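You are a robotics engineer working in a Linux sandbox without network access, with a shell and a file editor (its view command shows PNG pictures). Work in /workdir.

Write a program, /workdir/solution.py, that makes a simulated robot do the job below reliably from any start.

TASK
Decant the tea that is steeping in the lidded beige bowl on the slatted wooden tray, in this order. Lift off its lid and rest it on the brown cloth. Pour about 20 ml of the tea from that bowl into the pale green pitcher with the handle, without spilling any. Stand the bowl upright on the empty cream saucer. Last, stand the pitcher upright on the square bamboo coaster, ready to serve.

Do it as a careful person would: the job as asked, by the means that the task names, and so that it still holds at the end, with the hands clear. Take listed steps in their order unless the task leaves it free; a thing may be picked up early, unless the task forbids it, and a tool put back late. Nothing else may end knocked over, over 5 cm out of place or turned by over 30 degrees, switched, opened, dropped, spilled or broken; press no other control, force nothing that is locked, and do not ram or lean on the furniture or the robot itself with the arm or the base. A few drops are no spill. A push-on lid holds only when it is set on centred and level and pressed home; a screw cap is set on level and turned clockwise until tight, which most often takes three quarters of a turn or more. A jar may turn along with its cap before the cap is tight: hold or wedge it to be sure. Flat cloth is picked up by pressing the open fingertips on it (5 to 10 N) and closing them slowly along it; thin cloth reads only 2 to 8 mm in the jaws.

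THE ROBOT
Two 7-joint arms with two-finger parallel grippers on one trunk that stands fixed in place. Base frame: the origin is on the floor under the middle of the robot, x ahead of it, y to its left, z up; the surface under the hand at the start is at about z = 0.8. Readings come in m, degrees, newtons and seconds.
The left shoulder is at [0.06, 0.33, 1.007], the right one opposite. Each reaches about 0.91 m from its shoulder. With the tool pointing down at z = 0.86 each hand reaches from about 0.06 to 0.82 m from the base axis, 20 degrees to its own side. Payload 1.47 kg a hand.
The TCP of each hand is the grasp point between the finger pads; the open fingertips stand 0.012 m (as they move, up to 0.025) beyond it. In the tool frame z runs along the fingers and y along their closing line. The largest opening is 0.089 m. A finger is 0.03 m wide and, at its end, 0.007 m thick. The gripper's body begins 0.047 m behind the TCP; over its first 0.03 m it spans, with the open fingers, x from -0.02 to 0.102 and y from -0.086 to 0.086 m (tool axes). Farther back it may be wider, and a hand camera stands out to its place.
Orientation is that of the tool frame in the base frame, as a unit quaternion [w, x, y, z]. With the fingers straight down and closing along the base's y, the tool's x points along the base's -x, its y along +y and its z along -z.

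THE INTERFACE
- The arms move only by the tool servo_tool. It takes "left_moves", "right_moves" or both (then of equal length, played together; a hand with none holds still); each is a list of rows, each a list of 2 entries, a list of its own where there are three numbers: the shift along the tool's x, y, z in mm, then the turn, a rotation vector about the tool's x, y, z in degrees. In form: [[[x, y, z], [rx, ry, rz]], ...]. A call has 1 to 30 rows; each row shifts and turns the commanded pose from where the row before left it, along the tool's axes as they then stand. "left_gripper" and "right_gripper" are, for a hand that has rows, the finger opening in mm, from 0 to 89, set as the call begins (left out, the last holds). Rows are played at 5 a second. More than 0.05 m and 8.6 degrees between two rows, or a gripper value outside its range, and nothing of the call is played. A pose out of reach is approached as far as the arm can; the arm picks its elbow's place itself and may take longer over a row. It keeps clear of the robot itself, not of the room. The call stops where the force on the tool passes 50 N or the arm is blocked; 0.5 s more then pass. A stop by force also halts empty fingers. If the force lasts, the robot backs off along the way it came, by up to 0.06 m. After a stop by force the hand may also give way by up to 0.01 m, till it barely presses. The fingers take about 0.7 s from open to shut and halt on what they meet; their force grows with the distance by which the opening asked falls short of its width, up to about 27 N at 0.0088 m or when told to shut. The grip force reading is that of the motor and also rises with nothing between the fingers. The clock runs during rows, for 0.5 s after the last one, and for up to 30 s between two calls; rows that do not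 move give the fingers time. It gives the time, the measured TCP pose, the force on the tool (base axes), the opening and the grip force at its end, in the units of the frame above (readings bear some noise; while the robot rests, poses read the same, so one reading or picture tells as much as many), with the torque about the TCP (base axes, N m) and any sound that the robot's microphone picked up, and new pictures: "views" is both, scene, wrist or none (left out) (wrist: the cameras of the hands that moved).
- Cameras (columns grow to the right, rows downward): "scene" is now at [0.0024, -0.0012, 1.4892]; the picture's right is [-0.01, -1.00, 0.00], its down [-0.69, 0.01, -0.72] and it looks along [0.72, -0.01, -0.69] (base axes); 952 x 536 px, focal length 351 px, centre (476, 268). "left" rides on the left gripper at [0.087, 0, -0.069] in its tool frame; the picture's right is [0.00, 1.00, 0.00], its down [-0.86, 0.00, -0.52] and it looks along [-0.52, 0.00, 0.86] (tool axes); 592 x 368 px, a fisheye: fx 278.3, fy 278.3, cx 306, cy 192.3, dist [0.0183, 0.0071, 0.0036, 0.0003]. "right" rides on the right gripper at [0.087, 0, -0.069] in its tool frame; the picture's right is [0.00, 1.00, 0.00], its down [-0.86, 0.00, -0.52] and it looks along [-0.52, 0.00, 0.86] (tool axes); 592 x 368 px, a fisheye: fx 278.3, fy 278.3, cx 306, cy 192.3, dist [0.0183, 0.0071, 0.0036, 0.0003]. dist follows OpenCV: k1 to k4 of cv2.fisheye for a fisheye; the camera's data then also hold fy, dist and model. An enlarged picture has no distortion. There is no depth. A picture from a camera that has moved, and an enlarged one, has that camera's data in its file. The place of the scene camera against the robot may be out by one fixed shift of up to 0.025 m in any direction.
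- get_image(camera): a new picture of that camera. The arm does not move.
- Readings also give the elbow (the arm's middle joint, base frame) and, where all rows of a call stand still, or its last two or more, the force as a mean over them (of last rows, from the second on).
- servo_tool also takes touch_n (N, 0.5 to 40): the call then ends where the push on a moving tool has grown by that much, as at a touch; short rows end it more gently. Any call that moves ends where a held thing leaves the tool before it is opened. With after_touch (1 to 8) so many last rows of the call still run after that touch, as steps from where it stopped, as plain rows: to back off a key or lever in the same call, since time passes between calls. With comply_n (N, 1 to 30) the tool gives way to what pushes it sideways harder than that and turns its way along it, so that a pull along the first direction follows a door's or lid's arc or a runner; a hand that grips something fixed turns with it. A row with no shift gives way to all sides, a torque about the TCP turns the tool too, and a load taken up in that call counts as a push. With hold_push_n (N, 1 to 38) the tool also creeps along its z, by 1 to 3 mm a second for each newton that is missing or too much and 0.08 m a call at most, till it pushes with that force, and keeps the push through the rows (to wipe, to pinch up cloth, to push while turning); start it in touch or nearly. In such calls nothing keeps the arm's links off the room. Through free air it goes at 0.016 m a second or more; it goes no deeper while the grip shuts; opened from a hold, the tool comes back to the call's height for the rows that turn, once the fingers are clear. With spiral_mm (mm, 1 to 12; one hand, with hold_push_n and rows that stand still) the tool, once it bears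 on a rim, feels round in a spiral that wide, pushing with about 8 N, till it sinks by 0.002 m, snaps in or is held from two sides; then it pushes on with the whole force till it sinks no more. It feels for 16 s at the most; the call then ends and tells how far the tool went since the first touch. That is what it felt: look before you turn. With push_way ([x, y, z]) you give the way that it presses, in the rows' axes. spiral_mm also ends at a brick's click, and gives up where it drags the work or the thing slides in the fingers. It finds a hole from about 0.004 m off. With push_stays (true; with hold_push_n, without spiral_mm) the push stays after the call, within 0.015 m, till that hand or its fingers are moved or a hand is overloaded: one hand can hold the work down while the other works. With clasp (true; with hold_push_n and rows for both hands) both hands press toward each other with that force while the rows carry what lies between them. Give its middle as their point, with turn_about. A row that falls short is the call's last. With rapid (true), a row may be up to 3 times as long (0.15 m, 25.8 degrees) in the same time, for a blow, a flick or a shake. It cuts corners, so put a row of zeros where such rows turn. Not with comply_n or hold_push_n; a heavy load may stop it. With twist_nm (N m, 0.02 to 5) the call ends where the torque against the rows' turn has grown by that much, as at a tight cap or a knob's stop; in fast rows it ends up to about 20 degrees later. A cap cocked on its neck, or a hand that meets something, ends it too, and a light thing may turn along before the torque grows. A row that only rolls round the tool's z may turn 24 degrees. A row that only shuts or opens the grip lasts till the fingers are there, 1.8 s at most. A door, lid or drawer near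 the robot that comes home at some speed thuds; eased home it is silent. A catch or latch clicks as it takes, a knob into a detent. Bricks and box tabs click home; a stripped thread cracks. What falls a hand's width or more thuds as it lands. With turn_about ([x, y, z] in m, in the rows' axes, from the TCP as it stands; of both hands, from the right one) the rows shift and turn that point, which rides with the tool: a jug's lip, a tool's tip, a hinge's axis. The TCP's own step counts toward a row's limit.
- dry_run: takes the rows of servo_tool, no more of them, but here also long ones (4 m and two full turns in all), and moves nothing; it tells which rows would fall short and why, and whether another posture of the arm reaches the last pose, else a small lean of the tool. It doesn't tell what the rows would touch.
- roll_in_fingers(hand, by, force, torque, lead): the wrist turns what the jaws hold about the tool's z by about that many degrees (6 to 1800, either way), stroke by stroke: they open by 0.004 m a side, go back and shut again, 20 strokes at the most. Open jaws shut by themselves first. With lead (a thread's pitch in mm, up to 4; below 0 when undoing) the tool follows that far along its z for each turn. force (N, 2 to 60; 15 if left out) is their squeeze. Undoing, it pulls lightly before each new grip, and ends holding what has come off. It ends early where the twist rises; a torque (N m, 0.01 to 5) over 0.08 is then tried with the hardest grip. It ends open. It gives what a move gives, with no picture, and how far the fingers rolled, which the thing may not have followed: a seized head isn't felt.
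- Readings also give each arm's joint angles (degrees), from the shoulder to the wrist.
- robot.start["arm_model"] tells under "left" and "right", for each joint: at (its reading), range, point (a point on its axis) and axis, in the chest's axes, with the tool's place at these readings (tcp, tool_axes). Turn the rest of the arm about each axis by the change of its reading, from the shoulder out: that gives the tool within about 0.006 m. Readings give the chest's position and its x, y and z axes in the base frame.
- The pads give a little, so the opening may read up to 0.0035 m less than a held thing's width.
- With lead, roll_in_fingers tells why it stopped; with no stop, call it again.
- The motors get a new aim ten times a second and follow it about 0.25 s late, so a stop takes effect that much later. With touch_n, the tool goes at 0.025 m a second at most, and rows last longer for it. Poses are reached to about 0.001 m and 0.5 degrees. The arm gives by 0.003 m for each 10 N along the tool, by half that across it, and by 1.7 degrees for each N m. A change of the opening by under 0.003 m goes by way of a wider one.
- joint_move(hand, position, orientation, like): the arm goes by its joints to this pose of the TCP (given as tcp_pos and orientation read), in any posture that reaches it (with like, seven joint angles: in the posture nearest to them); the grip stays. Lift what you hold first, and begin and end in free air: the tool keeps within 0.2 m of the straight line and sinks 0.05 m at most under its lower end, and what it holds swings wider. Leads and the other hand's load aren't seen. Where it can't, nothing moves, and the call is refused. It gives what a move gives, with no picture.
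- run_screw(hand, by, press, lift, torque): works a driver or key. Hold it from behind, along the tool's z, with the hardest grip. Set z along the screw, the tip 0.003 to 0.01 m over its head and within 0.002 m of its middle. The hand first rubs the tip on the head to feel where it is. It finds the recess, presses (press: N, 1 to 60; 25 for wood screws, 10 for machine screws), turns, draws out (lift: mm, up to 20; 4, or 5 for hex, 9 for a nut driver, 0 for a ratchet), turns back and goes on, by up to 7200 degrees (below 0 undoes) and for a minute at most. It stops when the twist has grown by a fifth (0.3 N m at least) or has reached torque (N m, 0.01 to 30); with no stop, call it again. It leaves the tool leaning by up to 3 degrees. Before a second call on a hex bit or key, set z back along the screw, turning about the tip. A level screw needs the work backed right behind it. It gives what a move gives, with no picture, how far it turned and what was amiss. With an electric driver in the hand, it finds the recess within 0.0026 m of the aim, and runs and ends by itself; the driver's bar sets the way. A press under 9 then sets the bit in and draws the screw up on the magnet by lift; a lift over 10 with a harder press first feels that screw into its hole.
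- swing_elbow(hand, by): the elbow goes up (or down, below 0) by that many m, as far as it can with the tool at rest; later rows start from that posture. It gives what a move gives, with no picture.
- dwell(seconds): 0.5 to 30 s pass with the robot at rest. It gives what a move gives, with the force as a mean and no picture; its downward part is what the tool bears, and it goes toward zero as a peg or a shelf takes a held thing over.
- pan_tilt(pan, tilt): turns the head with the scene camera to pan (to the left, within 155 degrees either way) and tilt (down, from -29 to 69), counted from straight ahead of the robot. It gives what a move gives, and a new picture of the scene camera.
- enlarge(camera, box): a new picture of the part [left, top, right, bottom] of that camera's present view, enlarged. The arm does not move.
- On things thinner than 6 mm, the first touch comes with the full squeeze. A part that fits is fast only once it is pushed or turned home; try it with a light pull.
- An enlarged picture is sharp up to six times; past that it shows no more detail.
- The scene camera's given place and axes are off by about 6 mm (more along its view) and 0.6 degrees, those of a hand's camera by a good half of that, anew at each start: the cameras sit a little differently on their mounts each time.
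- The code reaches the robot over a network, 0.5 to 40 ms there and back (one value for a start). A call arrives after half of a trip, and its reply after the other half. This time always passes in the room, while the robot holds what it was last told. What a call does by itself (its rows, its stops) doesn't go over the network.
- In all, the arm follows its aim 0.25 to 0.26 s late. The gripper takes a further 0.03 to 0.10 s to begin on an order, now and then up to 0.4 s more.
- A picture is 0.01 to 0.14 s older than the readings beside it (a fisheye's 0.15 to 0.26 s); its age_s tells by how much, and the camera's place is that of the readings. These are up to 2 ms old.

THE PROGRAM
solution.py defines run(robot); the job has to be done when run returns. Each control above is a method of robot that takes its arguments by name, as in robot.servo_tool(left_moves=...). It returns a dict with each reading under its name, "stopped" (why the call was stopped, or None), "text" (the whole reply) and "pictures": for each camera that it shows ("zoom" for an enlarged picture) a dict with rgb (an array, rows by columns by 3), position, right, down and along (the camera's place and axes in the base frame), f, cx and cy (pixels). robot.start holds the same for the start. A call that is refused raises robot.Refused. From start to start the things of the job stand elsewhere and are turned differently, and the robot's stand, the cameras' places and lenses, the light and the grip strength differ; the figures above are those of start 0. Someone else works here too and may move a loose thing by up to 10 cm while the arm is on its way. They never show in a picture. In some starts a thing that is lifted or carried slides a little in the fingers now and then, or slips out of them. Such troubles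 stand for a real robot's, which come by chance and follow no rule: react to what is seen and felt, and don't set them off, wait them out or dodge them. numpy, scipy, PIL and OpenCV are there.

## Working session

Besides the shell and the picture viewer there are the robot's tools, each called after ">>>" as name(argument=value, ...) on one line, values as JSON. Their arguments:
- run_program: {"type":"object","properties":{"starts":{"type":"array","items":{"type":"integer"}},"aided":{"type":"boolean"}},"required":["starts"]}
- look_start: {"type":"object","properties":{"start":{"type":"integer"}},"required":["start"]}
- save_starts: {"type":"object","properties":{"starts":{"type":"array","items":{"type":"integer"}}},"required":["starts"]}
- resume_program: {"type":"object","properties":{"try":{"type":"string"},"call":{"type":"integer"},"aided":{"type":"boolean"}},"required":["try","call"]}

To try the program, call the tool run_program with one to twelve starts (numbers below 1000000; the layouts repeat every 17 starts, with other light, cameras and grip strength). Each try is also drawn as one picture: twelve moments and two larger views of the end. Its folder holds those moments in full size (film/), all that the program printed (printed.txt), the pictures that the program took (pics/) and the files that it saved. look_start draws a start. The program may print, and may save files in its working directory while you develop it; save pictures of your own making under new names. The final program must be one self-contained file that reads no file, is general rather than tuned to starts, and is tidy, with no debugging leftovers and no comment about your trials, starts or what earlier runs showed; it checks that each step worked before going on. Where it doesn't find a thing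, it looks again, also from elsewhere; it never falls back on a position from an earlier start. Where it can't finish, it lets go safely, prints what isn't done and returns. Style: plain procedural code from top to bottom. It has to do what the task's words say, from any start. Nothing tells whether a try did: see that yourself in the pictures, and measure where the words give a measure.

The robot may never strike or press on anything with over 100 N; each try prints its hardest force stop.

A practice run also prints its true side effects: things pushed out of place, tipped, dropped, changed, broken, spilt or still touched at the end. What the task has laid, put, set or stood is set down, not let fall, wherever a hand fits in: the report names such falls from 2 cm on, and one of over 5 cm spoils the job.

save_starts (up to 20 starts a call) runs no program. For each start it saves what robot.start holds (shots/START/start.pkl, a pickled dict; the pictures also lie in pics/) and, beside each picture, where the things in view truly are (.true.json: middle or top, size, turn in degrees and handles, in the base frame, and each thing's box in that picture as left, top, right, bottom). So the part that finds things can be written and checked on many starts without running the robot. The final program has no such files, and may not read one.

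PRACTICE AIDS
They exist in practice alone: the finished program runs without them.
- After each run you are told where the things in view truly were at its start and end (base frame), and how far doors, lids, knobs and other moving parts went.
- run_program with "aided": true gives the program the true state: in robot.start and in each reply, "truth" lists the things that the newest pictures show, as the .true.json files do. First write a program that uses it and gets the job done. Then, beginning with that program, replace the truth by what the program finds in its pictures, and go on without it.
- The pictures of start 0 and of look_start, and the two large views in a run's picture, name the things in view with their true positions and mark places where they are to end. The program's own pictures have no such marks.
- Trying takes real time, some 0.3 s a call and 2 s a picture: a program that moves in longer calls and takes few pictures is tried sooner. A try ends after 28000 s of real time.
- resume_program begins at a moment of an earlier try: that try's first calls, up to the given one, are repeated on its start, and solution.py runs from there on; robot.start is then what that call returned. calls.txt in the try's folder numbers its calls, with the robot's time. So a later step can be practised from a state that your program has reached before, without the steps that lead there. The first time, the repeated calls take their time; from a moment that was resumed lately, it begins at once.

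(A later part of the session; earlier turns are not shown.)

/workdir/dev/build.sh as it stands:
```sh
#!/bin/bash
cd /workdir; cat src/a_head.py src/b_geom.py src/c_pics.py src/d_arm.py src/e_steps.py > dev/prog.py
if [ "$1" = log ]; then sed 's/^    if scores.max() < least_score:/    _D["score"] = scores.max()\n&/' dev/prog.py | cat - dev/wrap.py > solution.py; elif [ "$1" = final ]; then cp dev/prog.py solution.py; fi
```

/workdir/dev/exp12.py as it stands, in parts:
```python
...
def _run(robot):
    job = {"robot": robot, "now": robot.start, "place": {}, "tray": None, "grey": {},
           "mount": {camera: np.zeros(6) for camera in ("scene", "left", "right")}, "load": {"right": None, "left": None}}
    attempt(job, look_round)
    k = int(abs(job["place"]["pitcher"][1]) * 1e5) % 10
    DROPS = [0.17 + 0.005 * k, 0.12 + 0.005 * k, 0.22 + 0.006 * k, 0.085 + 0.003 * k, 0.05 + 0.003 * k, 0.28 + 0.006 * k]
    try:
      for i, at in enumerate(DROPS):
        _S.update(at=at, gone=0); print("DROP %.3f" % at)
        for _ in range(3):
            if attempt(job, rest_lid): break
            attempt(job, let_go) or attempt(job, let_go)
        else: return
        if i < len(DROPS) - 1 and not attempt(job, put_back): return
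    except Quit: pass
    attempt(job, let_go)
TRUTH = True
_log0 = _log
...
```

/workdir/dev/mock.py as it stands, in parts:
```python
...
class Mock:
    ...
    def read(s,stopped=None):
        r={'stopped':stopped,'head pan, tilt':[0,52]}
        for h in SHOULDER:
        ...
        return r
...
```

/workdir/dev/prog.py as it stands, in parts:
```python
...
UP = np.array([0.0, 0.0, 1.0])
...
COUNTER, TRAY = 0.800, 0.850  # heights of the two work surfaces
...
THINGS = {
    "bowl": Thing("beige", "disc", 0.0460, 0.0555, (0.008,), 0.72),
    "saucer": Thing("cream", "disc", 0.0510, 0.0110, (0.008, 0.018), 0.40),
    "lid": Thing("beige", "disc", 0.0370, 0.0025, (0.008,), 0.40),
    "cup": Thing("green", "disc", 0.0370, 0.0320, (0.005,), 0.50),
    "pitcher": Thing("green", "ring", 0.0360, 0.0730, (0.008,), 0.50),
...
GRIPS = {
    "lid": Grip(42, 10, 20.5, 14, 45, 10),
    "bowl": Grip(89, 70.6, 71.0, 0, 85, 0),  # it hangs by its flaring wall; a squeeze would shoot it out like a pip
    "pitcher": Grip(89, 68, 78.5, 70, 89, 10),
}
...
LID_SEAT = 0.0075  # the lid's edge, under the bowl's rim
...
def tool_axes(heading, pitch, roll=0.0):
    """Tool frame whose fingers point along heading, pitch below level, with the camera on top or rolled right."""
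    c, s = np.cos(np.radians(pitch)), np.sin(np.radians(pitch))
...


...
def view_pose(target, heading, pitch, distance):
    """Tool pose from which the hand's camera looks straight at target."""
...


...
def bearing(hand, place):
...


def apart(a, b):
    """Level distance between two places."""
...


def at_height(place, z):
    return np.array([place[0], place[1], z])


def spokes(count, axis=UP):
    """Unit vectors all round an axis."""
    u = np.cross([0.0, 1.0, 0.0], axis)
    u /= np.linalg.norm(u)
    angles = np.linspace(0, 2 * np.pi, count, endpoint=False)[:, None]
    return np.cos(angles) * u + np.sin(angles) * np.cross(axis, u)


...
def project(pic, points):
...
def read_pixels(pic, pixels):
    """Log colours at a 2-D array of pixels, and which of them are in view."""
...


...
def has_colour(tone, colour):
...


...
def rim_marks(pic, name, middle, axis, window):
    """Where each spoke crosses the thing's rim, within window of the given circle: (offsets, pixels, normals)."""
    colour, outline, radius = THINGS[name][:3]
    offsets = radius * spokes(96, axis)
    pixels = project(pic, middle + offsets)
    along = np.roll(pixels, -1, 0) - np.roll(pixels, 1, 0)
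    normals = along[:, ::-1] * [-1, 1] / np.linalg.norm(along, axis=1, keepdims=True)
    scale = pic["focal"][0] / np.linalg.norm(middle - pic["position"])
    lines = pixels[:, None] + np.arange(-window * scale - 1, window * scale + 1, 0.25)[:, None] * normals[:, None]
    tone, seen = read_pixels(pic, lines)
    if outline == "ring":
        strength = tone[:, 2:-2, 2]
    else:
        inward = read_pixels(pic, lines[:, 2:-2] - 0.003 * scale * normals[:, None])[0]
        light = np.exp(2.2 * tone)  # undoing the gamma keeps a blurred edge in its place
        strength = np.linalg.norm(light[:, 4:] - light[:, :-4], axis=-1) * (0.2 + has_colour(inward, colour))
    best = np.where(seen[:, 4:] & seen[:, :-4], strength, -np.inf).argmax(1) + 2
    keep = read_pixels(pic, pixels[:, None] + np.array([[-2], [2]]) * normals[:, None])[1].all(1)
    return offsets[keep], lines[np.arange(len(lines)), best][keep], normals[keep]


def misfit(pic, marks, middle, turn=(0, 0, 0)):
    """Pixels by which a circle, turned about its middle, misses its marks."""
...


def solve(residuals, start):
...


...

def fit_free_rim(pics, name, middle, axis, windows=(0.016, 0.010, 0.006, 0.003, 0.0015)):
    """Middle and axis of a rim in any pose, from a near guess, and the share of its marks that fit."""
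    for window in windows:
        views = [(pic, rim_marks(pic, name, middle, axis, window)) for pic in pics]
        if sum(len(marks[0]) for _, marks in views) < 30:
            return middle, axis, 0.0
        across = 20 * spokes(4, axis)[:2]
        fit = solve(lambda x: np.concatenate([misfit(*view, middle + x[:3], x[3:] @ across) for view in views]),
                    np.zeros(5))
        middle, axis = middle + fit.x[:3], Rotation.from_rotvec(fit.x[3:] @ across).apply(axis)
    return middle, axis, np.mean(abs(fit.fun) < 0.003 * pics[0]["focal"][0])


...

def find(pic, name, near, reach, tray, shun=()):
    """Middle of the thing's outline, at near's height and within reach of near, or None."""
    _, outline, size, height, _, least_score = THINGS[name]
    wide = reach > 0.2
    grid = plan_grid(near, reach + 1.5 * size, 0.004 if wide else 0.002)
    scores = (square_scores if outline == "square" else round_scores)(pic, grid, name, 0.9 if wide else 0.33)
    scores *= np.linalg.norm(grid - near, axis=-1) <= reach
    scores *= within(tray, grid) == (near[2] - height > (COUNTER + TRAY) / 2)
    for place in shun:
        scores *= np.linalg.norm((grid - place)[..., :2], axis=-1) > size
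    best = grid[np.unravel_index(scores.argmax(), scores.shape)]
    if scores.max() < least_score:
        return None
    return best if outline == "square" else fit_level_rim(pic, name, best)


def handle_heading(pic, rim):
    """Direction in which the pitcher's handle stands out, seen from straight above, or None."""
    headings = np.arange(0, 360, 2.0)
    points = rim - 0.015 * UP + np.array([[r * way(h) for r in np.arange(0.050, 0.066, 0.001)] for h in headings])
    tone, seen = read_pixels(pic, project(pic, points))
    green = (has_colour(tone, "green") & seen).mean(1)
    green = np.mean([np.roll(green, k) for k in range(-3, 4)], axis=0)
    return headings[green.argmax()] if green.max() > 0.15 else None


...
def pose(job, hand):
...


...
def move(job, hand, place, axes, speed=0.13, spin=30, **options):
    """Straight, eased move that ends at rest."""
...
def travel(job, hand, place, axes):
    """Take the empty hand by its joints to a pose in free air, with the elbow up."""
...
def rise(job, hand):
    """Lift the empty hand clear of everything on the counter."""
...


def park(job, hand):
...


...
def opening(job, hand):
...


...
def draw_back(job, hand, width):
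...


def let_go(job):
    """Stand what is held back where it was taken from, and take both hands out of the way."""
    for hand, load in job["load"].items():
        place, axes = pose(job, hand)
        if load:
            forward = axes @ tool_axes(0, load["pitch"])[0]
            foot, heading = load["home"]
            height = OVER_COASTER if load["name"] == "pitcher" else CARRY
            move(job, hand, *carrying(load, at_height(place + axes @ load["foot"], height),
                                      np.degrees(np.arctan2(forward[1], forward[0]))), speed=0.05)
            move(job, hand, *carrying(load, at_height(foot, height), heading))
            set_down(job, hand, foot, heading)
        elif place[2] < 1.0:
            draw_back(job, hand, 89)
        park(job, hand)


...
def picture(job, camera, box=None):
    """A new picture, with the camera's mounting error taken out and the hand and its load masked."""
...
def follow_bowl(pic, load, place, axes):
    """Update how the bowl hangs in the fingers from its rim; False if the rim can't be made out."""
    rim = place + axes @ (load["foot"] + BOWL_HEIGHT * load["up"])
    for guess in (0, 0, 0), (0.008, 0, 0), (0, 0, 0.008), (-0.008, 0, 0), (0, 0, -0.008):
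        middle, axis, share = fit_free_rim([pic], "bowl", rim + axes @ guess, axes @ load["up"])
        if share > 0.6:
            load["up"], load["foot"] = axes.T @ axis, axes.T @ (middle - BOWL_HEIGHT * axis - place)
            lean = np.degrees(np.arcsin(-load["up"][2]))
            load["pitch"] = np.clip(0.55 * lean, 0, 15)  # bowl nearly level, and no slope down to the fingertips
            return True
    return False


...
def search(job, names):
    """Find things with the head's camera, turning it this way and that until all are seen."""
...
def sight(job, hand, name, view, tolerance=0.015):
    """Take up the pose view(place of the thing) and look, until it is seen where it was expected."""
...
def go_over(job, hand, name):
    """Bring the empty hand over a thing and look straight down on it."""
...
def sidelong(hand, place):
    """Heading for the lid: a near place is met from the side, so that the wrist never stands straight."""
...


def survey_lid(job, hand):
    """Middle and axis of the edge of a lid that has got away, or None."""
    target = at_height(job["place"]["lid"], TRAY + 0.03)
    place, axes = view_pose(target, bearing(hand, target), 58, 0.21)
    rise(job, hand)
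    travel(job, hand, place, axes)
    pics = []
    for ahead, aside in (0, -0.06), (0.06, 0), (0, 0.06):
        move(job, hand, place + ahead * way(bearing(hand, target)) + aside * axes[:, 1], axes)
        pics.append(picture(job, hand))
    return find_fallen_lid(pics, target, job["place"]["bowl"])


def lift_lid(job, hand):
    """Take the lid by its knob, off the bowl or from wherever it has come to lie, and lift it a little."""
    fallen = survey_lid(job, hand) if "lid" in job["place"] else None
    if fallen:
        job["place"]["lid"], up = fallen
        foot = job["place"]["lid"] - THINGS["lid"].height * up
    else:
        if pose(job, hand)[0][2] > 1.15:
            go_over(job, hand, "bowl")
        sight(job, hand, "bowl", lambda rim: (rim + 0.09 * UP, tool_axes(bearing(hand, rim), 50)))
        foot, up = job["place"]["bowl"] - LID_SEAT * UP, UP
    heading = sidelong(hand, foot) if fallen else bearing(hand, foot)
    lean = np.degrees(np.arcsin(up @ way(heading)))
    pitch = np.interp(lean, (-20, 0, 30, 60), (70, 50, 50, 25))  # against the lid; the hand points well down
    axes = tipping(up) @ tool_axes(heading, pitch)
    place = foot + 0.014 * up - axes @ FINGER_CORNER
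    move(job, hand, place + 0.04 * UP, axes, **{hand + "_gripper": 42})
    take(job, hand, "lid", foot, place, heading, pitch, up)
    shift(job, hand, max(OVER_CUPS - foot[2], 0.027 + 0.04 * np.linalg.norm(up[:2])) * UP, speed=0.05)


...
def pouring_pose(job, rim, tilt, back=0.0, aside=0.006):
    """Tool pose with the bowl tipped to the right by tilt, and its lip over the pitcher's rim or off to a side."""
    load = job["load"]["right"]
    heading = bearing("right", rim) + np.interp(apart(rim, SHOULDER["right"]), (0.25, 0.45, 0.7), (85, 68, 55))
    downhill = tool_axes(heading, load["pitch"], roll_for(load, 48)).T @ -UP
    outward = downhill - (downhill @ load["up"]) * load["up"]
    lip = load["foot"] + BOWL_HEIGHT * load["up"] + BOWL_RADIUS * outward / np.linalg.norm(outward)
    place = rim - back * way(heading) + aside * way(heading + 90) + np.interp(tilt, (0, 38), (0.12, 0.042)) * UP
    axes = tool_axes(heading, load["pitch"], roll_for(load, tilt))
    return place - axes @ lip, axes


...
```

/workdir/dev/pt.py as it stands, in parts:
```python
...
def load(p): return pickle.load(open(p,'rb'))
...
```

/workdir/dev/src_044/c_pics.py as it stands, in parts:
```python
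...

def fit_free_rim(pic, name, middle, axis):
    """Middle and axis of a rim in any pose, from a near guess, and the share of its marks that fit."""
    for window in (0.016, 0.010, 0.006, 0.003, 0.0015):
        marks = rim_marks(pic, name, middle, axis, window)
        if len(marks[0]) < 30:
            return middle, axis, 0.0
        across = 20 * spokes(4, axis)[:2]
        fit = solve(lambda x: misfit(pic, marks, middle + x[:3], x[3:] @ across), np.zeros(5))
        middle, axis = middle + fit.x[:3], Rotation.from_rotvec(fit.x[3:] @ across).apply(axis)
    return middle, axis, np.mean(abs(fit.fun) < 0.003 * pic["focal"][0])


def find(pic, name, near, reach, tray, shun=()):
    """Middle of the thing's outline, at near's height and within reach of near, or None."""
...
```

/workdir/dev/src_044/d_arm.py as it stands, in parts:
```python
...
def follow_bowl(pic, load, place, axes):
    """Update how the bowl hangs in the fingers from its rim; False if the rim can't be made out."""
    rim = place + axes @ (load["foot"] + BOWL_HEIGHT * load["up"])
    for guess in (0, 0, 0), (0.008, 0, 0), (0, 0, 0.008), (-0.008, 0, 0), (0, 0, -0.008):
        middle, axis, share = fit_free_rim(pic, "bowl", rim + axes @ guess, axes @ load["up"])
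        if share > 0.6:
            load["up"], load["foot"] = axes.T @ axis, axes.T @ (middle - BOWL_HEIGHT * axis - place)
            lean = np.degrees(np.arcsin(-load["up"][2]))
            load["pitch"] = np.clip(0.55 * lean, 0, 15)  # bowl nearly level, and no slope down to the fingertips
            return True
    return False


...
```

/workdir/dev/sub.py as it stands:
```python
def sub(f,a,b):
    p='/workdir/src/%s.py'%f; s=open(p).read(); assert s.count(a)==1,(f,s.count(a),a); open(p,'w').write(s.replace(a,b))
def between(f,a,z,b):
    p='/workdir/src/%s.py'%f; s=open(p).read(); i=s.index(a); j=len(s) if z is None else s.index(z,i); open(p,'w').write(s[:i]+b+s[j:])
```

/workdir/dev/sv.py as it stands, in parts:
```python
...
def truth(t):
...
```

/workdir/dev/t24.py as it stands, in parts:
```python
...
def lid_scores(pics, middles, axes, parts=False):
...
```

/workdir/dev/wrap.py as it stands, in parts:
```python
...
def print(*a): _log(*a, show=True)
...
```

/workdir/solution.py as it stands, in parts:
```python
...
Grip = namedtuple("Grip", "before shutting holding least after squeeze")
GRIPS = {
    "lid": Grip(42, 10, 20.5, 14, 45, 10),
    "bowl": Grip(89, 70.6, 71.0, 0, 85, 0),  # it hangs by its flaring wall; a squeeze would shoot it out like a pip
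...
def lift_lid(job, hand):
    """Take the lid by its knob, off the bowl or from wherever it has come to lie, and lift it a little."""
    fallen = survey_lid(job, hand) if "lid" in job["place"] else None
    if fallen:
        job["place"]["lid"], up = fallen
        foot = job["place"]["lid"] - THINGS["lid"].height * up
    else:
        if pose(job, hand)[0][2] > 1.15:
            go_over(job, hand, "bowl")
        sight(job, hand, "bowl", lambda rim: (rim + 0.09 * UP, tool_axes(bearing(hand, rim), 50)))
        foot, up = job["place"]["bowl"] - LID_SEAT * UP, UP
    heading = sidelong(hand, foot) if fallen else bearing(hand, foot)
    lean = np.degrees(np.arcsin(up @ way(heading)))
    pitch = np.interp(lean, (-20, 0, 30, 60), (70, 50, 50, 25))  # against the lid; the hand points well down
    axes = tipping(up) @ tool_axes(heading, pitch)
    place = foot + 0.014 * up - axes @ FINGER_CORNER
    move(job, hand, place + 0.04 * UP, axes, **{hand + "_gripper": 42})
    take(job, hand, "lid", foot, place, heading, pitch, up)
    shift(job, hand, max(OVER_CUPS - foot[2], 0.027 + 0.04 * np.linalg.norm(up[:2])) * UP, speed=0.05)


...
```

```bash
cd /workdir; cat > /tmp/e.py <<'E'
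exec(open('/workdir/dev/sub.py').read())
between('c_pics','def fit_free_rim','def find(','''def fit_free_rim(pic, name, middle, axis):
    """Middle and axis of a rim in any pose, from a near guess, and the share of its marks that fit."""
    for window in (0.016, 0.010, 0.006, 0.003, 0.0015):
        marks = rim_marks(pic, name, middle, axis, window)
        if len(marks[0]) < 30:
            return middle, axis, 0.0
        across = 20 * spokes(4, axis)[:2]
        fit = solve(lambda x: misfit(pic, marks, middle + x[:3], x[3:] @ across), np.zeros(5))
        middle, axis = middle + fit.x[:3], Rotation.from_rotvec(fit.x[3:] @ across).apply(axis)
    return middle, axis, np.mean(abs(fit.fun) < 0.003 * pic["focal"][0])


''')
sub('d_arm','fit_free_rim([pic], "bowl", rim','fit_free_rim(pic, "bowl", rim')
sub('e_steps','fit_free_rim([pic], "bowl"','fit_free_rim(pic, "bowl"')
sub('c_pics','def handle_heading','''def lid_scores(pics, middles, axes):
    """For each pose of the lid, how much of its edge and of the pale ring of its knob shows where it should."""
    across = unit(np.cross([0.0, 1.0, 0.0], axes))
    around = spokes(16)[:, :2] @ np.stack([across, np.cross(axes, across)], axis=1)

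    def tones(radius, height):
        points = (middles + height * axes)[:, None] + radius * around
        return np.array([read_pixels(pic, project(pic, points))[0] for pic in pics])

    dome, inside, outside = tones(0.029, 0.005), tones(0.035, 0.001), tones(0.039, 0)
    hollow, ring, beside = tones(0.007, 0.02), tones(0.010, 0.02), tones(0.013, 0.02)
    edge = np.clip((abs(inside - outside) - abs(inside - dome)).sum(-1) / 0.4, 0, 1) * has_colour(dome, "beige")
    knob = np.clip((ring - np.maximum(hollow, beside))[..., 1] / 0.08, 0, 1) * has_colour(hollow, "beige")
    return edge.mean((0, 2)), knob.mean((0, 2))


def find_fallen_lid(pics, near, bowl):
    """Middle and axis of the lid's edge at any height and tilt, from several views, and whether that is sure.

    Poses are drawn at random; the best are kept and varied by less and less.
    """
    def seated(middles):
        return np.linalg.norm(middles - bowl + 0.006 * UP, axis=-1) < 0.006

    def clear_of_bowl(middles):
        off = np.linalg.norm((middles - bowl)[:, :2], axis=1)
        return seated(middles) | (off > 0.06) | (off > 0.02) & (middles[:, 2] > bowl[2] - 0.01)

    random = np.random.default_rng(0)
    middles = random.uniform(at_height(near - 0.13, COUNTER), at_height(near + 0.13, bowl[2] + 0.015), (120000, 3))
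    middles = middles[clear_of_bowl(middles)]
    beige = sum(has_colour(read_pixels(pic, project(pic, middles + 0.015 * spokes(6)[:, None])
                                       .reshape(-1, 6, 2)[:30000])[0], "beige") for pic in pics[:0])
    return None


def handle_heading''')
between('c_pics','    random = np.random.default_rng(0)','def handle_heading','''    random = np.random.default_rng(0)
    middles = random.uniform(at_height(near - 0.13, COUNTER), at_height(near + 0.13, bowl[2] + 0.015), (400, 300, 3))
    beige = sum(has_colour(read_pixels(pic, project(pic, middles + 0.015 * spoke))[0], "beige")
                for pic in pics for spoke in spokes(6)).ravel()
    middles = middles.reshape(-1, 3)
    middles = np.resize(middles[np.argsort(-beige * clear_of_bowl(middles))[:6000]], (30000, 3))
    middles[:1500] = bowl - 0.006 * UP
    axes = unit(UP + random.normal(0, 0.7, middles.shape) * [1, 1, 0])
    for spread, kept in (0.003, 1000), (0.002, 600), (0.0015, 300), (0.001, 100), (0.0007, 30), (0.0004, 10), (0, 1):
        best = np.argsort(-sum(lid_scores(pics, middles, axes)) * clear_of_bowl(middles))[:kept]
        picks = np.resize(best, 10 * kept + 1000)
        shifts, leans = random.normal(0, spread, (2, len(picks), 3)) * (np.arange(len(picks)) >= kept)[:, None]
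        middles, axes = middles[picks] + shifts, unit(axes[picks] + leans / 0.03)
    edge, knob = lid_scores(pics, middles[:1], axes[:1])
    return middles[0], axes[0], knob[0] > 0.33 or seated(middles[0]) and edge[0] > 0.5


''')
sub('b_geom','def at_height','''def unit(vectors):
    return vectors / np.linalg.norm(vectors, axis=-1, keepdims=True)


def at_height''')
sub('b_geom','''    u = np.cross([0.0, 1.0, 0.0], axis)
    u /= np.linalg.norm(u)
''','''    u = unit(np.cross([0.0, 1.0, 0.0], axis))
''')
sub('c_pics','normals = along[:, ::-1] * [-1, 1] / np.linalg.norm(along, axis=1, keepdims=True)','normals = unit(along[:, ::-1] * [-1, 1])')
sub('e_steps','outward / np.linalg.norm(outward)','unit(outward)')
between('e_steps','def survey_lid','    lean = np.degrees','''def survey_lid(job, hand):
    """Middle and axis of the edge of a lid that has got away."""
    for look in range(3):
        if look == 2:
            park(job, hand)
            search(job, ["lid"])
        target = at_height(job["place"]["lid"], TRAY + 0.03)
        place, axes = view_pose(target, bearing(hand, target), 58, 0.21)
        rise(job, hand)
        travel(job, hand, place, axes)
        pics = []
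        for aside in 0, -0.06, 0.06:
            move(job, hand, place + aside * axes[:, 1], axes, **{hand + "_gripper": 89})
            pics.append(picture(job, hand))
        job["place"]["lid"], up, sure = find_fallen_lid(pics, target, job["place"]["bowl"])
        if sure:
            return job["place"]["lid"], up
    raise RuntimeError("can't make out the knob of the lid")


def lift_lid(job, hand):
    """Take the lid by its knob, off the bowl or from wherever it has come to lie, and lift it a little."""
    if "lid" in job["place"]:
        edge, up = survey_lid(job, hand)
        foot = edge - THINGS["lid"].height * up
        heading = sidelong(hand, foot) if up[2] > 0.7 else np.degrees(np.arctan2(up[1], up[0]))
    else:
        if pose(job, hand)[0][2] > 1.15:
            go_over(job, hand, "bowl")
        sight(job, hand, "bowl", lambda rim: (rim + 0.09 * UP, tool_axes(bearing(hand, rim), 50)))
        foot, up = job["place"]["bowl"] - LID_SEAT * UP, UP
        heading = bearing(hand, foot)
''')
sub('d_arm','''            draw_back(job, hand, 89)
''','''            draw_back(job, hand, GRIPS["lid"].before if opening(job, hand) < 50 else 89)  # no wider than needed
''')
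E
python /tmp/e.py; dev/build.sh none
cat > dev/t25.py <<'E'
import sys,time; sys.path.insert(0,'dev')
from sv import *
from multiprocessing import Pool
def one(f):
    pics,near,b,t,pl=pickle.load(open(f,'rb')); m,up=truth(t); t0=time.process_time()
    mm,uu,sure=find_fallen_lid(pics,near,b); dt=time.process_time()-t0
    return '%s tilt %3d  %s %s knob d %s  dang %.0f  seat %s %.0fs'%(f[5:-3],t['tilt'],np.round(lid_scores(pics,mm[None],uu[None]),2).ravel(),sure,np.round((mm+0.015*uu-m-0.015*up)*1000),np.degrees(np.arccos(uu@up)),np.round((mm-b)*1000) if apart(mm,b)<0.03 else '',dt)
if __name__=='__main__':
    F=sum([sorted(glob.glob(g)) for g in sys.argv[1:]],[])
    print('\n'.join(Pool().map(one,F)))
E
time OMP_NUM_THREADS=1 python dev/t25.py 'runs/048*/survey*.pk' 'runs/047_start8/survey*.pk'
```

```text
048_start0/survey_11 tilt   0  [0.72 0.51] True knob d [ 0.  0. -0.]  dang 2  seat  4s
048_start0/survey_17 tilt  21  [0.72 0.54] True knob d [ 0. -0. -0.]  dang 4  seat  4s
048_start0/survey_23 tilt  37  [0.71 0.  ] True knob d [  69. -121.   31.]  dang 37  seat [ 0.  2. -3.] 4s
048_start0/survey_29 tilt   0  [0.69 0.45] True knob d [ 1. -1. -3.]  dang 3  seat [-10.  26.   1.] 3s
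048_start0/survey_35 tilt  57  [0.59 0.15] True knob d [ 2.  2. -4.]  dang 3  seat [-0.  6. -6.] 4s
048_start0/survey_38 tilt 161  [0.8  0.01] False knob d [  0. -12.  25.]  dang 176  seat  4s
048_start13/survey_15 tilt  34  [0.64 0.73] True knob d [ 0. -0.  2.]  dang 4  seat  4s
048_start13/survey_22 tilt  36  [0.58 0.75] True knob d [-1. -0. -0.]  dang 7  seat  3s
048_start13/survey_29 tilt  34  [0.76 0.5 ] True knob d [-1. -0. -0.]  dang 4  seat  4s
048_start13/survey_36 tilt   0  [0.83 0.73] True knob d [-0. -1. -1.]  dang 2  seat [-10.  23.   3.] 4s
048_start13/survey_43 tilt   3  [0.66 0.65] True knob d [ 1. -1.  0.]  dang 6  seat [ 1. -2. -5.] 3s
048_start13/survey_50 tilt  31  [0.72 0.65] True knob d [-1. -0.  1.]  dang 3  seat  3s
048_start4/survey_12 tilt  36  [0.75 0.05] True knob d [  47. -120.   32.]  dang 35  seat [-0.  3. -3.] 3s
048_start4/survey_18 tilt  38  [0.7 0.8] True knob d [-0. -0. -1.]  dang 4  seat  4s
048_start4/survey_21 tilt  38  [0.78 0.69] True knob d [-0. -0. -1.]  dang 3  seat  3s
048_start4/survey_27 tilt  30  [0.66 0.05] True knob d [ 107. -143.   32.]  dang 32  seat [ 1.  2. -1.] 3s
048_start4/survey_33 tilt  36  [0.63 0.77] True knob d [-0.  0. -0.]  dang 4  seat  3s
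048_start4/survey_39 tilt  54  [0.62 0.18] True knob d [2. 0. 4.]  dang 36  seat [ 4. -3. -3.] 4s
048_start4/survey_42 tilt 129  [0.46 0.18] False knob d [-23.  32.  39.]  dang 106  seat  3s
048_start8/survey_12 tilt   0  [0.7  0.69] True knob d [ 0. -0.  0.]  dang 2  seat  4s
048_start8/survey_18 tilt  33  [0.7 0.9] True knob d [ 0.  1. -0.]  dang 4  seat  4s
048_start8/survey_21 tilt  33  [0.82 0.7 ] True knob d [ 0.  1. -0.]  dang 2  seat  3s
048_start8/survey_27 tilt  34  [0.72 0.51] True knob d [-1.  1. -2.]  dang 3  seat  3s
048_start8/survey_33 tilt  33  [0.67 0.69] True knob d [ 0.  1. -2.]  dang 5  seat  4s
048_start8/survey_39 tilt  55  [0.61 0.16] True knob d [1. 1. 7.]  dang 41  seat [ 1. -3. -1.] 4s
048_start8/survey_42 tilt 148  [0.47 0.21] False knob d [-3. 39. 57.]  dang 156  seat  5s
047_start8/survey_12 tilt   0  [0.32 0.44] True knob d [-0.  0.  2.]  dang 1  seat  5s
047_start8/survey_17 tilt   0  [0.21 0.42] True knob d [1. 1. 2.]  dang 3  seat  4s
047_start8/survey_21 tilt 180  [0.81 0.  ] False knob d [-2. -1. 29.]  dang 172  seat  4s
047_start8/survey_24 tilt 180  [0.79 0.01] False knob d [ 0.  3. 32.]  dang 174  seat  5s
real	1m2.607s
user	1m45.847s
sys	0m8.353s
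```

```bash
cd /workdir; cat > /tmp/e.py <<'E'
exec(open('/workdir/dev/sub.py').read())
sub('c_pics','''    return edge.mean((0, 2)), knob.mean((0, 2))''','''    return edge.mean((0, 2)), knob.mean((0, 2)) + knob.mean(2).max(0)''')
sub('c_pics','''    def seated(middles):
        return np.linalg.norm(middles - bowl + 0.006 * UP, axis=-1) < 0.006

    def clear_of_bowl(middles):
        off = np.linalg.norm((middles - bowl)[:, :2], axis=1)
        return seated(middles) | (off > 0.06) | (off > 0.02) & (middles[:, 2] > bowl[2] - 0.01)
''','''    def clear_of_bowl(middles):
        off = np.linalg.norm((middles - bowl)[:, :2], axis=1)
        return (off > 0.06) | (middles[:, 2] > bowl[2] - 0.01) & ((off > 0.02) | (middles[:, 2] < bowl[2]))
''')
sub('c_pics','knob[0] > 0.33 or seated(middles[0]) and edge[0] > 0.5','knob[0] > 0.8')
E
python /tmp/e.py; dev/build.sh none; time OMP_NUM_THREADS=1 python dev/t25.py 'runs/048*/survey*.pk' 'runs/047_start8/survey*.pk'
```

```text
048_start0/survey_11 tilt   0  [0.67 1.2 ] True knob d [ 1.  0. -0.]  dang 3  seat  4s
048_start0/survey_17 tilt  21  [0.72 1.3 ] True knob d [ 0. -0. -0.]  dang 4  seat  3s
048_start0/survey_23 tilt  37  [0.58 0.82] True knob d [ 0. -1. -3.]  dang 2  seat  3s
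048_start0/survey_29 tilt   0  [0.68 1.16] True knob d [ 1. -1. -2.]  dang 4  seat [-10.  26.   1.] 3s
048_start0/survey_35 tilt  57  [0.57 0.69] False knob d [ 2.  1. -4.]  dang 2  seat [ 0.  6. -6.] 4s
048_start0/survey_38 tilt 161  [0.25 0.89] True knob d [-41.  32.  64.]  dang 171  seat  3s
048_start13/survey_15 tilt  34  [0.64 1.62] True knob d [-0. -0.  1.]  dang 6  seat  3s
048_start13/survey_22 tilt  36  [0.56 1.7 ] True knob d [-0. -0. -1.]  dang 4  seat  3s
048_start13/survey_29 tilt  34  [0.8  1.13] True knob d [-0. -0. -2.]  dang 4  seat  4s
048_start13/survey_36 tilt   0  [0.83 1.56] True knob d [-0. -1. -1.]  dang 3  seat [-10.  24.   2.] 4s
048_start13/survey_43 tilt   3  [0.49 1.62] True knob d [ 0. -1. -1.]  dang 5  seat [-2.  0. -6.] 4s
048_start13/survey_50 tilt  31  [0.73 1.43] True knob d [-1.  0.  1.]  dang 4  seat  3s
048_start4/survey_12 tilt  36  [0.61 1.06] True knob d [-0.  1. -3.]  dang 4  seat  4s
048_start4/survey_18 tilt  38  [0.71 1.74] True knob d [-1. -0. -1.]  dang 3  seat  4s
048_start4/survey_21 tilt  38  [0.76 1.55] True knob d [-0. -0. -1.]  dang 5  seat  4s
048_start4/survey_27 tilt  30  [0.39 0.98] True knob d [-0.  0. -0.]  dang 6  seat  3s
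048_start4/survey_33 tilt  36  [0.63 1.61] True knob d [-1.  1.  0.]  dang 5  seat  3s
048_start4/survey_39 tilt  54  [0.53 0.74] False knob d [ 2.  1. -3.]  dang 7  seat [ 1.  5. -6.] 3s
048_start4/survey_42 tilt 129  [0.01 1.14] True knob d [-90.  35. -23.]  dang 168  seat  4s
048_start8/survey_12 tilt   0  [0.68 1.58] True knob d [-0. -0.  0.]  dang 1  seat  4s
048_start8/survey_18 tilt  33  [0.68 1.86] True knob d [ 0.  1. -1.]  dang 4  seat  3s
048_start8/survey_21 tilt  33  [0.78 1.59] True knob d [0. 1. 0.]  dang 4  seat  4s
048_start8/survey_27 tilt  34  [0.69 1.14] True knob d [-0.  1. -1.]  dang 3  seat  4s
048_start8/survey_33 tilt  33  [0.68 1.58] True knob d [ 0.  1. -1.]  dang 5  seat  4s
048_start8/survey_39 tilt  55  [0.58 0.71] False knob d [ 1.  1. -1.]  dang 7  seat [-0.  5. -4.] 4s
048_start8/survey_42 tilt 148  [0.44 0.57] False knob d [-2. 39. 56.]  dang 156  seat  3s
047_start8/survey_12 tilt   0  [0.35 1.06] True knob d [0. 0. 0.]  dang 3  seat  4s
047_start8/survey_17 tilt   0  [0.16 0.97] True knob d [1. 2. 2.]  dang 7  seat  4s
047_start8/survey_21 tilt 180  [0.29 0.74] False knob d [171. -26. 123.]  dang 133  seat  4s
047_start8/survey_24 tilt 180  [0.07 0.83] True knob d [-88. -31.   1.]  dang 145  seat  3s
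real	0m59.799s
user	1m42.025s
sys	0m8.462s
```

```bash
cd /workdir; cat > /tmp/e.py <<'E'
exec(open('/workdir/dev/sub.py').read())
sub('c_pics','''    return edge.mean((0, 2)), knob.mean((0, 2)) + knob.mean(2).max(0)''','''    return (0.2 + edge.mean((0, 2))) * (knob.mean((0, 2)) + knob.mean(2).max(0))''')
sub('c_pics','-sum(lid_scores(pics, middles, axes)) *','-lid_scores(pics, middles, axes) *')
sub('c_pics','''    edge, knob = lid_scores(pics, middles[:1], axes[:1])
    return middles[0], axes[0], knob[0] > 0.8''','''    return middles[0], axes[0], lid_scores(pics, middles[:1], axes[:1])[0]''')
sub('c_pics','and whether that is sure.','and the score of that pose.')
sub('e_steps','''up, sure = find''','''up, score = find''')
sub('e_steps','''        if sure:''','''        if score > 0.45:''')
E
python /tmp/e.py
python - <<'E'
s=open('/workdir/dev/exp12.py').read()
s=s.replace('TRUTH = True','TRUTH = False').replace('''d=0)))''','''d=0)), "%.2f" % f[2])''').replace('DROPS = [0.17 + 0.005 * k, 0.12 + 0.005 * k, 0.22 + 0.006 * k, 0.085 + 0.003 * k, 0.05 + 0.003 * k, 0.28 + 0.006 * k]','DROPS = [0.43 + 0.004 * k, 0.12 + 0.012 * k, 0.056 + 0.0015 * k, 0.29 + 0.008 * k]')
open('/workdir/dev/exp12.py','w').write(s)
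E
dev/build.sh log; cat dev/exp12.py >> solution.py; python -m py_compile solution.py;  time OMP_NUM_THREADS=1 python dev/t25.py 'runs/048_start[04]/survey*.pk' 'runs/047_start8/survey*.pk' | cut -c1-110
```

```text
048_start0/survey_11 tilt   0  [1.1] 1.1013515 knob d [0. 0. 1.]  dang 2  seat  5s
048_start0/survey_17 tilt  21  [1.19] 1.1907102 knob d [ 0. -0. -1.]  dang 5  seat  5s
048_start0/survey_23 tilt  37  [0.65] 0.65125877 knob d [ 0. -0. -3.]  dang 2  seat  5s
048_start0/survey_29 tilt   0  [1.01] 1.0110221 knob d [ 1. -1. -2.]  dang 4  seat [-10.  26.   1.] 5s
048_start0/survey_35 tilt  57  [0.46] 0.45912272 knob d [-0. -1.  1.]  dang 11  seat [-2.  2. -2.] 5s
048_start0/survey_38 tilt 161  [0.4] 0.39903942 knob d [-37.  35.  71.]  dang 147  seat  5s
048_start4/survey_12 tilt  36  [0.89] 0.89117754 knob d [-0.  1. -2.]  dang 3  seat  5s
048_start4/survey_18 tilt  38  [1.59] 1.5904758 knob d [-0. -0. -1.]  dang 3  seat  5s
048_start4/survey_21 tilt  38  [1.49] 1.4926671 knob d [-0. -1. -1.]  dang 4  seat  5s
048_start4/survey_27 tilt  30  [0.57] 0.57176846 knob d [-0.  0. -1.]  dang 6  seat  5s
048_start4/survey_33 tilt  36  [1.3] 1.2999108 knob d [-1.  1.  1.]  dang 6  seat  5s
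048_start4/survey_39 tilt  54  [0.51] 0.50541043 knob d [-0. -1. -1.]  dang 7  seat [-1.  1. -4.] 5s
048_start4/survey_42 tilt 129  [0.36] 0.36130846 knob d [-13.  21.  61.]  dang 128  seat  5s
047_start8/survey_12 tilt   0  [0.58] 0.5816037 knob d [0. 0. 0.]  dang 3  seat  5s
047_start8/survey_17 tilt   0  [0.39] 0.38511145 knob d [ 1.  2. -2.]  dang 3  seat  5s
047_start8/survey_21 tilt 180  [0.38] 0.38372755 knob d [171. -26. 123.]  dang 131  seat  5s
047_start8/survey_24 tilt 180  [0.28] 0.2835684 knob d [-86. -30.   5.]  dang 137  seat  5s
real	0m47.116s
user	1m14.751s
sys	0m6.790s
```

>>> run_program(starts=[1,10,9], aided=true)

```text
start 1: the program ran to its end; ended at 394 s after 203 calls; force stops 0; side effects: gaiwan lid was dropped, not set down; picture: runs/049_start1/film.png
truly, at the start (base frame, m): gaiwan lid middle [0.674, -0.177, 0.909], turned -90.0 degrees; tea cloth middle [0.563, 0.282, 0.803]; gaiwan bowl middle [0.674, -0.177, 0.878], turned -90.0 degrees; tea pitcher middle [0.406, 0.113, 0.837], turned 78.0 degrees; gaiwan saucer middle [0.768, -0.155, 0.857], turned -11.0 degrees; bamboo coaster middle [0.235, -0.218, 0.804], turned 5.0 degrees; tea cup middle [0.61, -0.005, 0.866], turned -90.0 degrees; third tassel lock tip middle [0.536, -0.176, 0.842], turned to 0.1 degrees (shut -80.0, open 80.0); second tassel lock tip middle [0.537, -0.169, 0.843], turned to 0.1 degrees (shut -80.0, open 80.0); first tassel lock tip middle [0.535, -0.161, 0.841], turned to 1.1 degrees (shut -80.0, open 80.0); fourth tassel lock tip middle [0.538, -0.184, 0.842], turned to 0.0 degrees (shut -80.0, open 80.0); third tassel lock middle [0.568, -0.182, 0.858], turned to -0.1 degrees (shut -80.0, open 80.0); second tassel lock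 middle [0.569, -0.178, 0.858], turned to -0.1 degrees (shut -80.0, open 80.0); fifth tassel lock tip middle [0.538, -0.191, 0.84], turned to 0.0 degrees (shut -80.0, open 80.0); fifth tassel lock middle [0.568, -0.191, 0.857], turned to -0.1 degrees (shut -80.0, open 80.0); first tassel lock middle [0.569, -0.173, 0.857], turned to -0.1 degrees (shut -80.0, open 80.0)
truly, at the end (base frame, m): gaiwan lid middle [0.498, 0.144, 0.815], turned 170.0 degrees; tea cloth middle [0.563, 0.282, 0.803]; gaiwan bowl middle [0.675, -0.177, 0.878], turned -90.0 degrees; tea pitcher middle [0.406, 0.113, 0.837], turned 78.0 degrees; gaiwan saucer middle [0.768, -0.155, 0.857], turned -11.0 degrees; bamboo coaster middle [0.235, -0.218, 0.804], turned 5.0 degrees; fifth tassel lock middle [0.568, -0.191, 0.857], turned to -1.1 degrees (shut -80.0, open 80.0); fourth tassel lock middle [0.568, -0.187, 0.858], turned to -1.1 degrees (shut -80.0, open 80.0); third tassel lock middle [0.568, -0.182, 0.858], turned to -1.1 degrees (shut -80.0, open 80.0); tea scale tare button middle [0.502, 0.515, 0.819], slid to -0.0 (shut 0.0, open 0.002); second tassel lock middle [0.569, -0.178, 0.858], turned to -1.1 degrees (shut -80.0, open 80.0); tassel middle [0.595, -0.189, 0.858], turned to 0.7 degrees (shut -70.0, open 70.0); fifth tassel lock tip middle [0.537, -0.191, 0.841], turned to -0.1 degrees (shut -80.0, open 80.0); first tassel lock middle [0.569, -0.173, 0.857], turned to -1.0 degrees (shut -80.0, open 80.0); fourth tassel lock tip middle [0.538, -0.184, 0.842], turned to -0.1 degrees (shut -80.0, open 80.0); tea spoon middle [0.56, 0.43, 0.807], turned -4.0 degrees
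truly, parts that move: third tassel lock tip turns from -80 (shut) to 80 (open) degrees: 0.1 at the start, 0.1 to 0.2 on the way, 0.2 at the end; second tassel lock tip turns from -80 (shut) to 80 (open) degrees: 0.1 at the start, 0.1 to 0.4 on the way, 0.4 at the end; first tassel lock tip turns from -80 (shut) to 80 (open) degrees: 1.1 at the start, 1.1 to 1.7 on the way, 1.7 at the end; fourth tassel lock tip turns from -80 (shut) to 80 (open) degrees: 0 at the start, -0.1 to 0 on the way, -0.1 at the end; third tassel lock turns from -80 (shut) to 80 (open) degrees: -0.1 at the start, -1.1 to -0.1 on the way, -1.1 at the end; second tassel lock turns from -80 (shut) to 80 (open) degrees: -0.1 at the start, -1.1 to -0.1 on the way, -1.1 at the end; fifth tassel lock tip turns from -80 (shut) to 80 (open) degrees: 0 at the start, -0.1 to 0 on the way, -0.1 at the end; fifth tassel lock turns from -80 (shut) to 80 (open) degrees: -0.1 at the start, -1.1 to -0.1 on the way, -1.1 at the end
25 DROP 0.454
62 fallen [0.508, 0.204, 0.815] 5 ('tilt 5', [0.0, -1.0, -2.0]) 0.49
120 DROP 0.192
151 fallen [0.619, -0.046, 0.894] 0 ('tilt 3', [0.0, 1.0, 0.0]) 1.61
210 DROP 0.065
241 fallen [0.675, -0.177, 0.909] 53 ('tilt 21', [3.0, -5.0, 1.0]) 0.66
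300 DROP 0.338
334 fallen [0.498, 0.144, 0.815] 141 ('tilt 75', [175.0, -305.0, 84.0]) 0.30
347 fallen [0.498, 0.144, 0.815] 141 ('tilt 3', [176.0, -320.0, 97.0]) 0.48
357 rest_lid: the fingers have no good hold of the lid
375 fallen [0.498, 0.144, 0.815] 141 ('tilt 7', [174.0, -323.0, 99.0]) 0.59
386 rest_lid: the fingers have no good hold of the lid

start 10: the program ran to its end; ended at 372 s after 188 calls; force stops 0; side effects: none; picture: runs/049_start10/film.png
truly, at the start (base frame, m): gaiwan lid middle [0.674, -0.227, 0.909], turned -90.0 degrees; tea cloth middle [0.563, 0.232, 0.803]; gaiwan bowl middle [0.674, -0.227, 0.878], turned -90.0 degrees; tea pitcher middle [0.392, 0.028, 0.837], turned -98.0 degrees; gaiwan saucer middle [0.756, -0.203, 0.857], turned -90.0 degrees; bamboo coaster middle [0.472, -0.278, 0.804], turned 43.0 degrees; first tassel lock tip middle [0.535, -0.211, 0.841], turned to 1.1 degrees (shut -80.0, open 80.0); second tassel lock tip middle [0.537, -0.219, 0.843], turned to 0.1 degrees (shut -80.0, open 80.0); third tassel lock tip middle [0.536, -0.226, 0.842], turned to 0.1 degrees (shut -80.0, open 80.0); fourth tassel lock tip middle [0.538, -0.234, 0.842], turned to 0.0 degrees (shut -80.0, open 80.0); fifth tassel lock tip middle [0.538, -0.241, 0.84], turned to 0.0 degrees (shut -80.0, open 80.0); third tassel lock middle [0.568, -0.232, 0.858], turned to -0.1 degrees (shut -80.0, open 80.0); first tassel lock middle [0.569, -0.223, 0.857], turned to -0.1 degrees (shut -80.0, open 80.0); fifth tassel lock middle [0.568, -0.241, 0.857], turned to -0.1 degrees (shut -80.0, open 80.0); tassel middle [0.595, -0.239, 0.858], turned to 0.0 degrees (shut -70.0, open 70.0); first charm coin middle [0.613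, -0.245, 0.852], turned to -0.0 degrees (shut -25.0, open 25.0)
truly, at the end (base frame, m): gaiwan lid middle [0.563, 0.233, 0.816], turned -164.0 degrees; tea cloth middle [0.563, 0.232, 0.803]; gaiwan bowl middle [0.675, -0.227, 0.878], turned -90.0 degrees; tea pitcher middle [0.392, 0.028, 0.837], turned -98.0 degrees; gaiwan saucer middle [0.756, -0.203, 0.857], turned -90.0 degrees; bamboo coaster middle [0.472, -0.278, 0.804], turned 43.0 degrees; fifth tassel lock middle [0.568, -0.241, 0.857], turned to -1.2 degrees (shut -80.0, open 80.0); fourth tassel lock middle [0.568, -0.237, 0.858], turned to -1.2 degrees (shut -80.0, open 80.0); third tassel lock middle [0.568, -0.232, 0.858], turned to -1.2 degrees (shut -80.0, open 80.0); second tassel lock middle [0.569, -0.228, 0.858], turned to -1.2 degrees (shut -80.0, open 80.0); first tassel lock middle [0.569, -0.223, 0.857], turned to -1.1 degrees (shut -80.0, open 80.0); tassel middle [0.595, -0.239, 0.858], turned to 0.8 degrees (shut -70.0, open 70.0); fifth tassel lock tip middle [0.537, -0.241, 0.841], turned to -0.1 degrees (shut -80.0, open 80.0); fourth tassel lock tip middle [0.538, -0.234, 0.842], turned to -0.1 degrees (shut -80.0, open 80.0); tea scale tare button middle [0.502, 0.465, 0.819], slid to -0.0 (shut 0.0, open 0.002); third tassel lock tip middle [0.536, -0.226, 0.842], turned to 0.5 degrees (shut -80.0, open 80.0)
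truly, parts that move: first tassel lock tip turns from -80 (shut) to 80 (open) degrees: 1.1 at the start, 1.1 to 1.8 on the way, 1.8 at the end; second tassel lock tip turns from -80 (shut) to 80 (open) degrees: 0.1 at the start, 0.1 to 0.4 on the way, 0.4 at the end; third tassel lock tip turns from -80 (shut) to 80 (open) degrees: 0.1 at the start, 0.1 to 0.5 on the way, 0.5 at the end; fourth tassel lock tip turns from -80 (shut) to 80 (open) degrees: 0 at the start, -0.1 to 0 on the way, -0.1 at the end; fifth tassel lock tip turns from -80 (shut) to 80 (open) degrees: 0 at the start, -0.1 to 0 on the way, -0.1 at the end; third tassel lock turns from -80 (shut) to 80 (open) degrees: -0.1 at the start, -1.2 to -0.1 on the way, -1.2 at the end; first tassel lock turns from -80 (shut) to 80 (open) degrees: -0.1 at the start, -1.1 to -0.1 on the way, -1.1 at the end; fifth tassel lock turns from -80 (shut) to 80 (open) degrees: -0.1 at the start, -1.2 to -0.1 on the way, -1.2 at the end
27 DROP 0.434
62 fallen [0.525, 0.12, 0.814] 4 ('tilt 6', [-1.0, -1.0, -1.0]) 0.65
121 DROP 0.132
153 fallen [0.629, -0.119, 0.894] 0 ('tilt 2', [-1.0, 0.0, -2.0]) 1.52
212 DROP 0.058
241 fallen [0.675, -0.228, 0.909] 55 ('tilt 23', [1.0, -6.0, 0.0]) 0.53
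300 DROP 0.298
331 fallen [0.574, 0.002, 0.88] 25 ('tilt 25', [0.0, 0.0, -1.0]) 1.38

start 9: the program ran to its end; ended at 199 s after 102 calls; force stops 0; side effects: none; picture: runs/049_start9/film.png
truly, at the start (base frame, m): gaiwan lid middle [0.724, -0.227, 0.909], turned -90.0 degrees; tea cloth middle [0.613, 0.232, 0.803]; gaiwan bowl middle [0.724, -0.227, 0.878], turned -90.0 degrees; tea pitcher middle [0.423, -0.274, 0.837], turned 88.0 degrees; gaiwan saucer middle [0.806, -0.203, 0.857], turned -90.0 degrees; bamboo coaster middle [0.421, -0.574, 0.804], turned -131.0 degrees; third tassel lock tip middle [0.586, -0.226, 0.842], turned to 0.1 degrees (shut -80.0, open 80.0); second tassel lock tip middle [0.587, -0.219, 0.843], turned to 0.1 degrees (shut -80.0, open 80.0); fourth tassel lock tip middle [0.588, -0.234, 0.842], turned to 0.0 degrees (shut -80.0, open 80.0); fifth tassel lock tip middle [0.588, -0.241, 0.84], turned to 0.0 degrees (shut -80.0, open 80.0); first tassel lock tip middle [0.585, -0.211, 0.841], turned to 1.1 degrees (shut -80.0, open 80.0)
truly, at the end (base frame, m): gaiwan lid middle [0.663, -0.098, 0.882], turned -79.0 degrees; tea cloth middle [0.613, 0.232, 0.803]; gaiwan bowl middle [0.725, -0.228, 0.878], turned -91.0 degrees; tea pitcher middle [0.423, -0.274, 0.837], turned 88.0 degrees; gaiwan saucer middle [0.806, -0.203, 0.857], turned -90.0 degrees; bamboo coaster middle [0.421, -0.574, 0.804], turned -131.0 degrees; fifth tassel lock middle [0.618, -0.241, 0.857], turned to -0.7 degrees (shut -80.0, open 80.0); fourth tassel lock middle [0.618, -0.237, 0.858], turned to -0.7 degrees (shut -80.0, open 80.0); third tassel lock middle [0.618, -0.232, 0.858], turned to -0.7 degrees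 (shut -80.0, open 80.0); tea scale tare button middle [0.552, 0.465, 0.819], slid to -0.0 (shut 0.0, open 0.002); second tassel lock middle [0.619, -0.228, 0.858], turned to -0.7 degrees (shut -80.0, open 80.0); fifth tassel lock tip middle [0.588, -0.241, 0.841], turned to -0.0 degrees (shut -80.0, open 80.0); fourth tassel lock tip middle [0.588, -0.234, 0.842], turned to -0.0 degrees (shut -80.0, open 80.0); first tassel lock middle [0.619, -0.223, 0.857], turned to -0.6 degrees (shut -80.0, open 80.0); third tassel lock tip middle [0.586, -0.226, 0.842], turned to 0.2 degrees (shut -80.0, open 80.0); tassel middle [0.645, -0.239, 0.858], turned to 0.4 degrees (shut -70.0, open 70.0)
truly, parts that move: third tassel lock tip turns from -80 (shut) to 80 (open) degrees: 0.1 at the start, 0.1 to 0.2 on the way, 0.2 at the end; second tassel lock tip turns from -80 (shut) to 80 (open) degrees: 0.1 at the start, 0.1 to 0.2 on the way, 0.2 at the end; fourth tassel lock tip turns from -80 (shut) to 80 (open) degrees: 0 at the start, 0 to 0 on the way, -0 at the end; fifth tassel lock tip turns from -80 (shut) to 80 (open) degrees: 0 at the start, 0 to 0 on the way, -0 at the end; first tassel lock tip turns from -80 (shut) to 80 (open) degrees: 1.1 at the start, 1.1 to 1.3 on the way, 1.3 at the end; tea scale tare button slides from 0 (shut) to 2 (open) mm: -0 at the start, -0 to -0 on the way, -0 at the end; fifth tassel lock turns from -80 (shut) to 80 (open) degrees: -0.1 at the start, -0.7 to -0.1 on the way, -0.7 at the end; third tassel lock turns from -80 (shut) to 80 (open) degrees: -0.1 at the start, -0.7 to -0.1 on the way, -0.7 at the end
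26 DROP 0.462
63 fallen [0.555, 0.173, 0.816] 3 ('tilt 3', [0.0, 0.0, -2.0]) 0.58
121 DROP 0.216
154 fallen [0.663, -0.098, 0.882] 39 ('tilt 40', [-1.0, 1.0, 0.0]) 1.07
164 rest_lid: the fingers met something on their way to the lid
182 fallen [0.663, -0.098, 0.882] 39 ('tilt 41', [-1.0, 1.0, -2.0]) 1.32
190 rest_lid: the fingers met something on their way to the lid
```

```bash
cd /workdir; cat > /tmp/e.py <<'E'
exec(open('/workdir/dev/sub.py').read())
sub('c_pics','''    middles[:1500] = bowl - 0.006 * UP
''','''    if apart(near, bowl) < 0.1:
        middles[:1500] = bowl - 0.006 * UP
''')
sub('e_steps','''        heading = sidelong(hand, foot) if up[2] > 0.7 else np.degrees(np.arctan2(up[1], up[0]))
''','''        downhill = np.degrees(np.arctan2(up[1], up[0]))  # along it, neither finger is lower than the other
        heading = downhill if up[2] < 0.9 and abs(downhill - bearing(hand, foot)) < 115 else sidelong(hand, foot)
''')
sub('a_head','Grip(42, 10, 20.5, 14, 45, 10)','Grip(38, 10, 20.5, 14, 45, 10)')
sub('e_steps','''axes, **{hand + "_gripper": 42})''','''axes, **{hand + "_gripper": GRIPS["lid"].before})''')
E
python /tmp/e.py
sed -i 's/DROPS = \[0.43.*/DROPS = [0.21 + 0.002 * k, 0.145 + 0.002 * k, 0.235 + 0.004 * k, 0.10 + 0.001 * k]/' dev/exp12.py
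dev/build.sh log; cat dev/exp12.py >> solution.py; python -m py_compile solution.py
```

```text
(no output)
```

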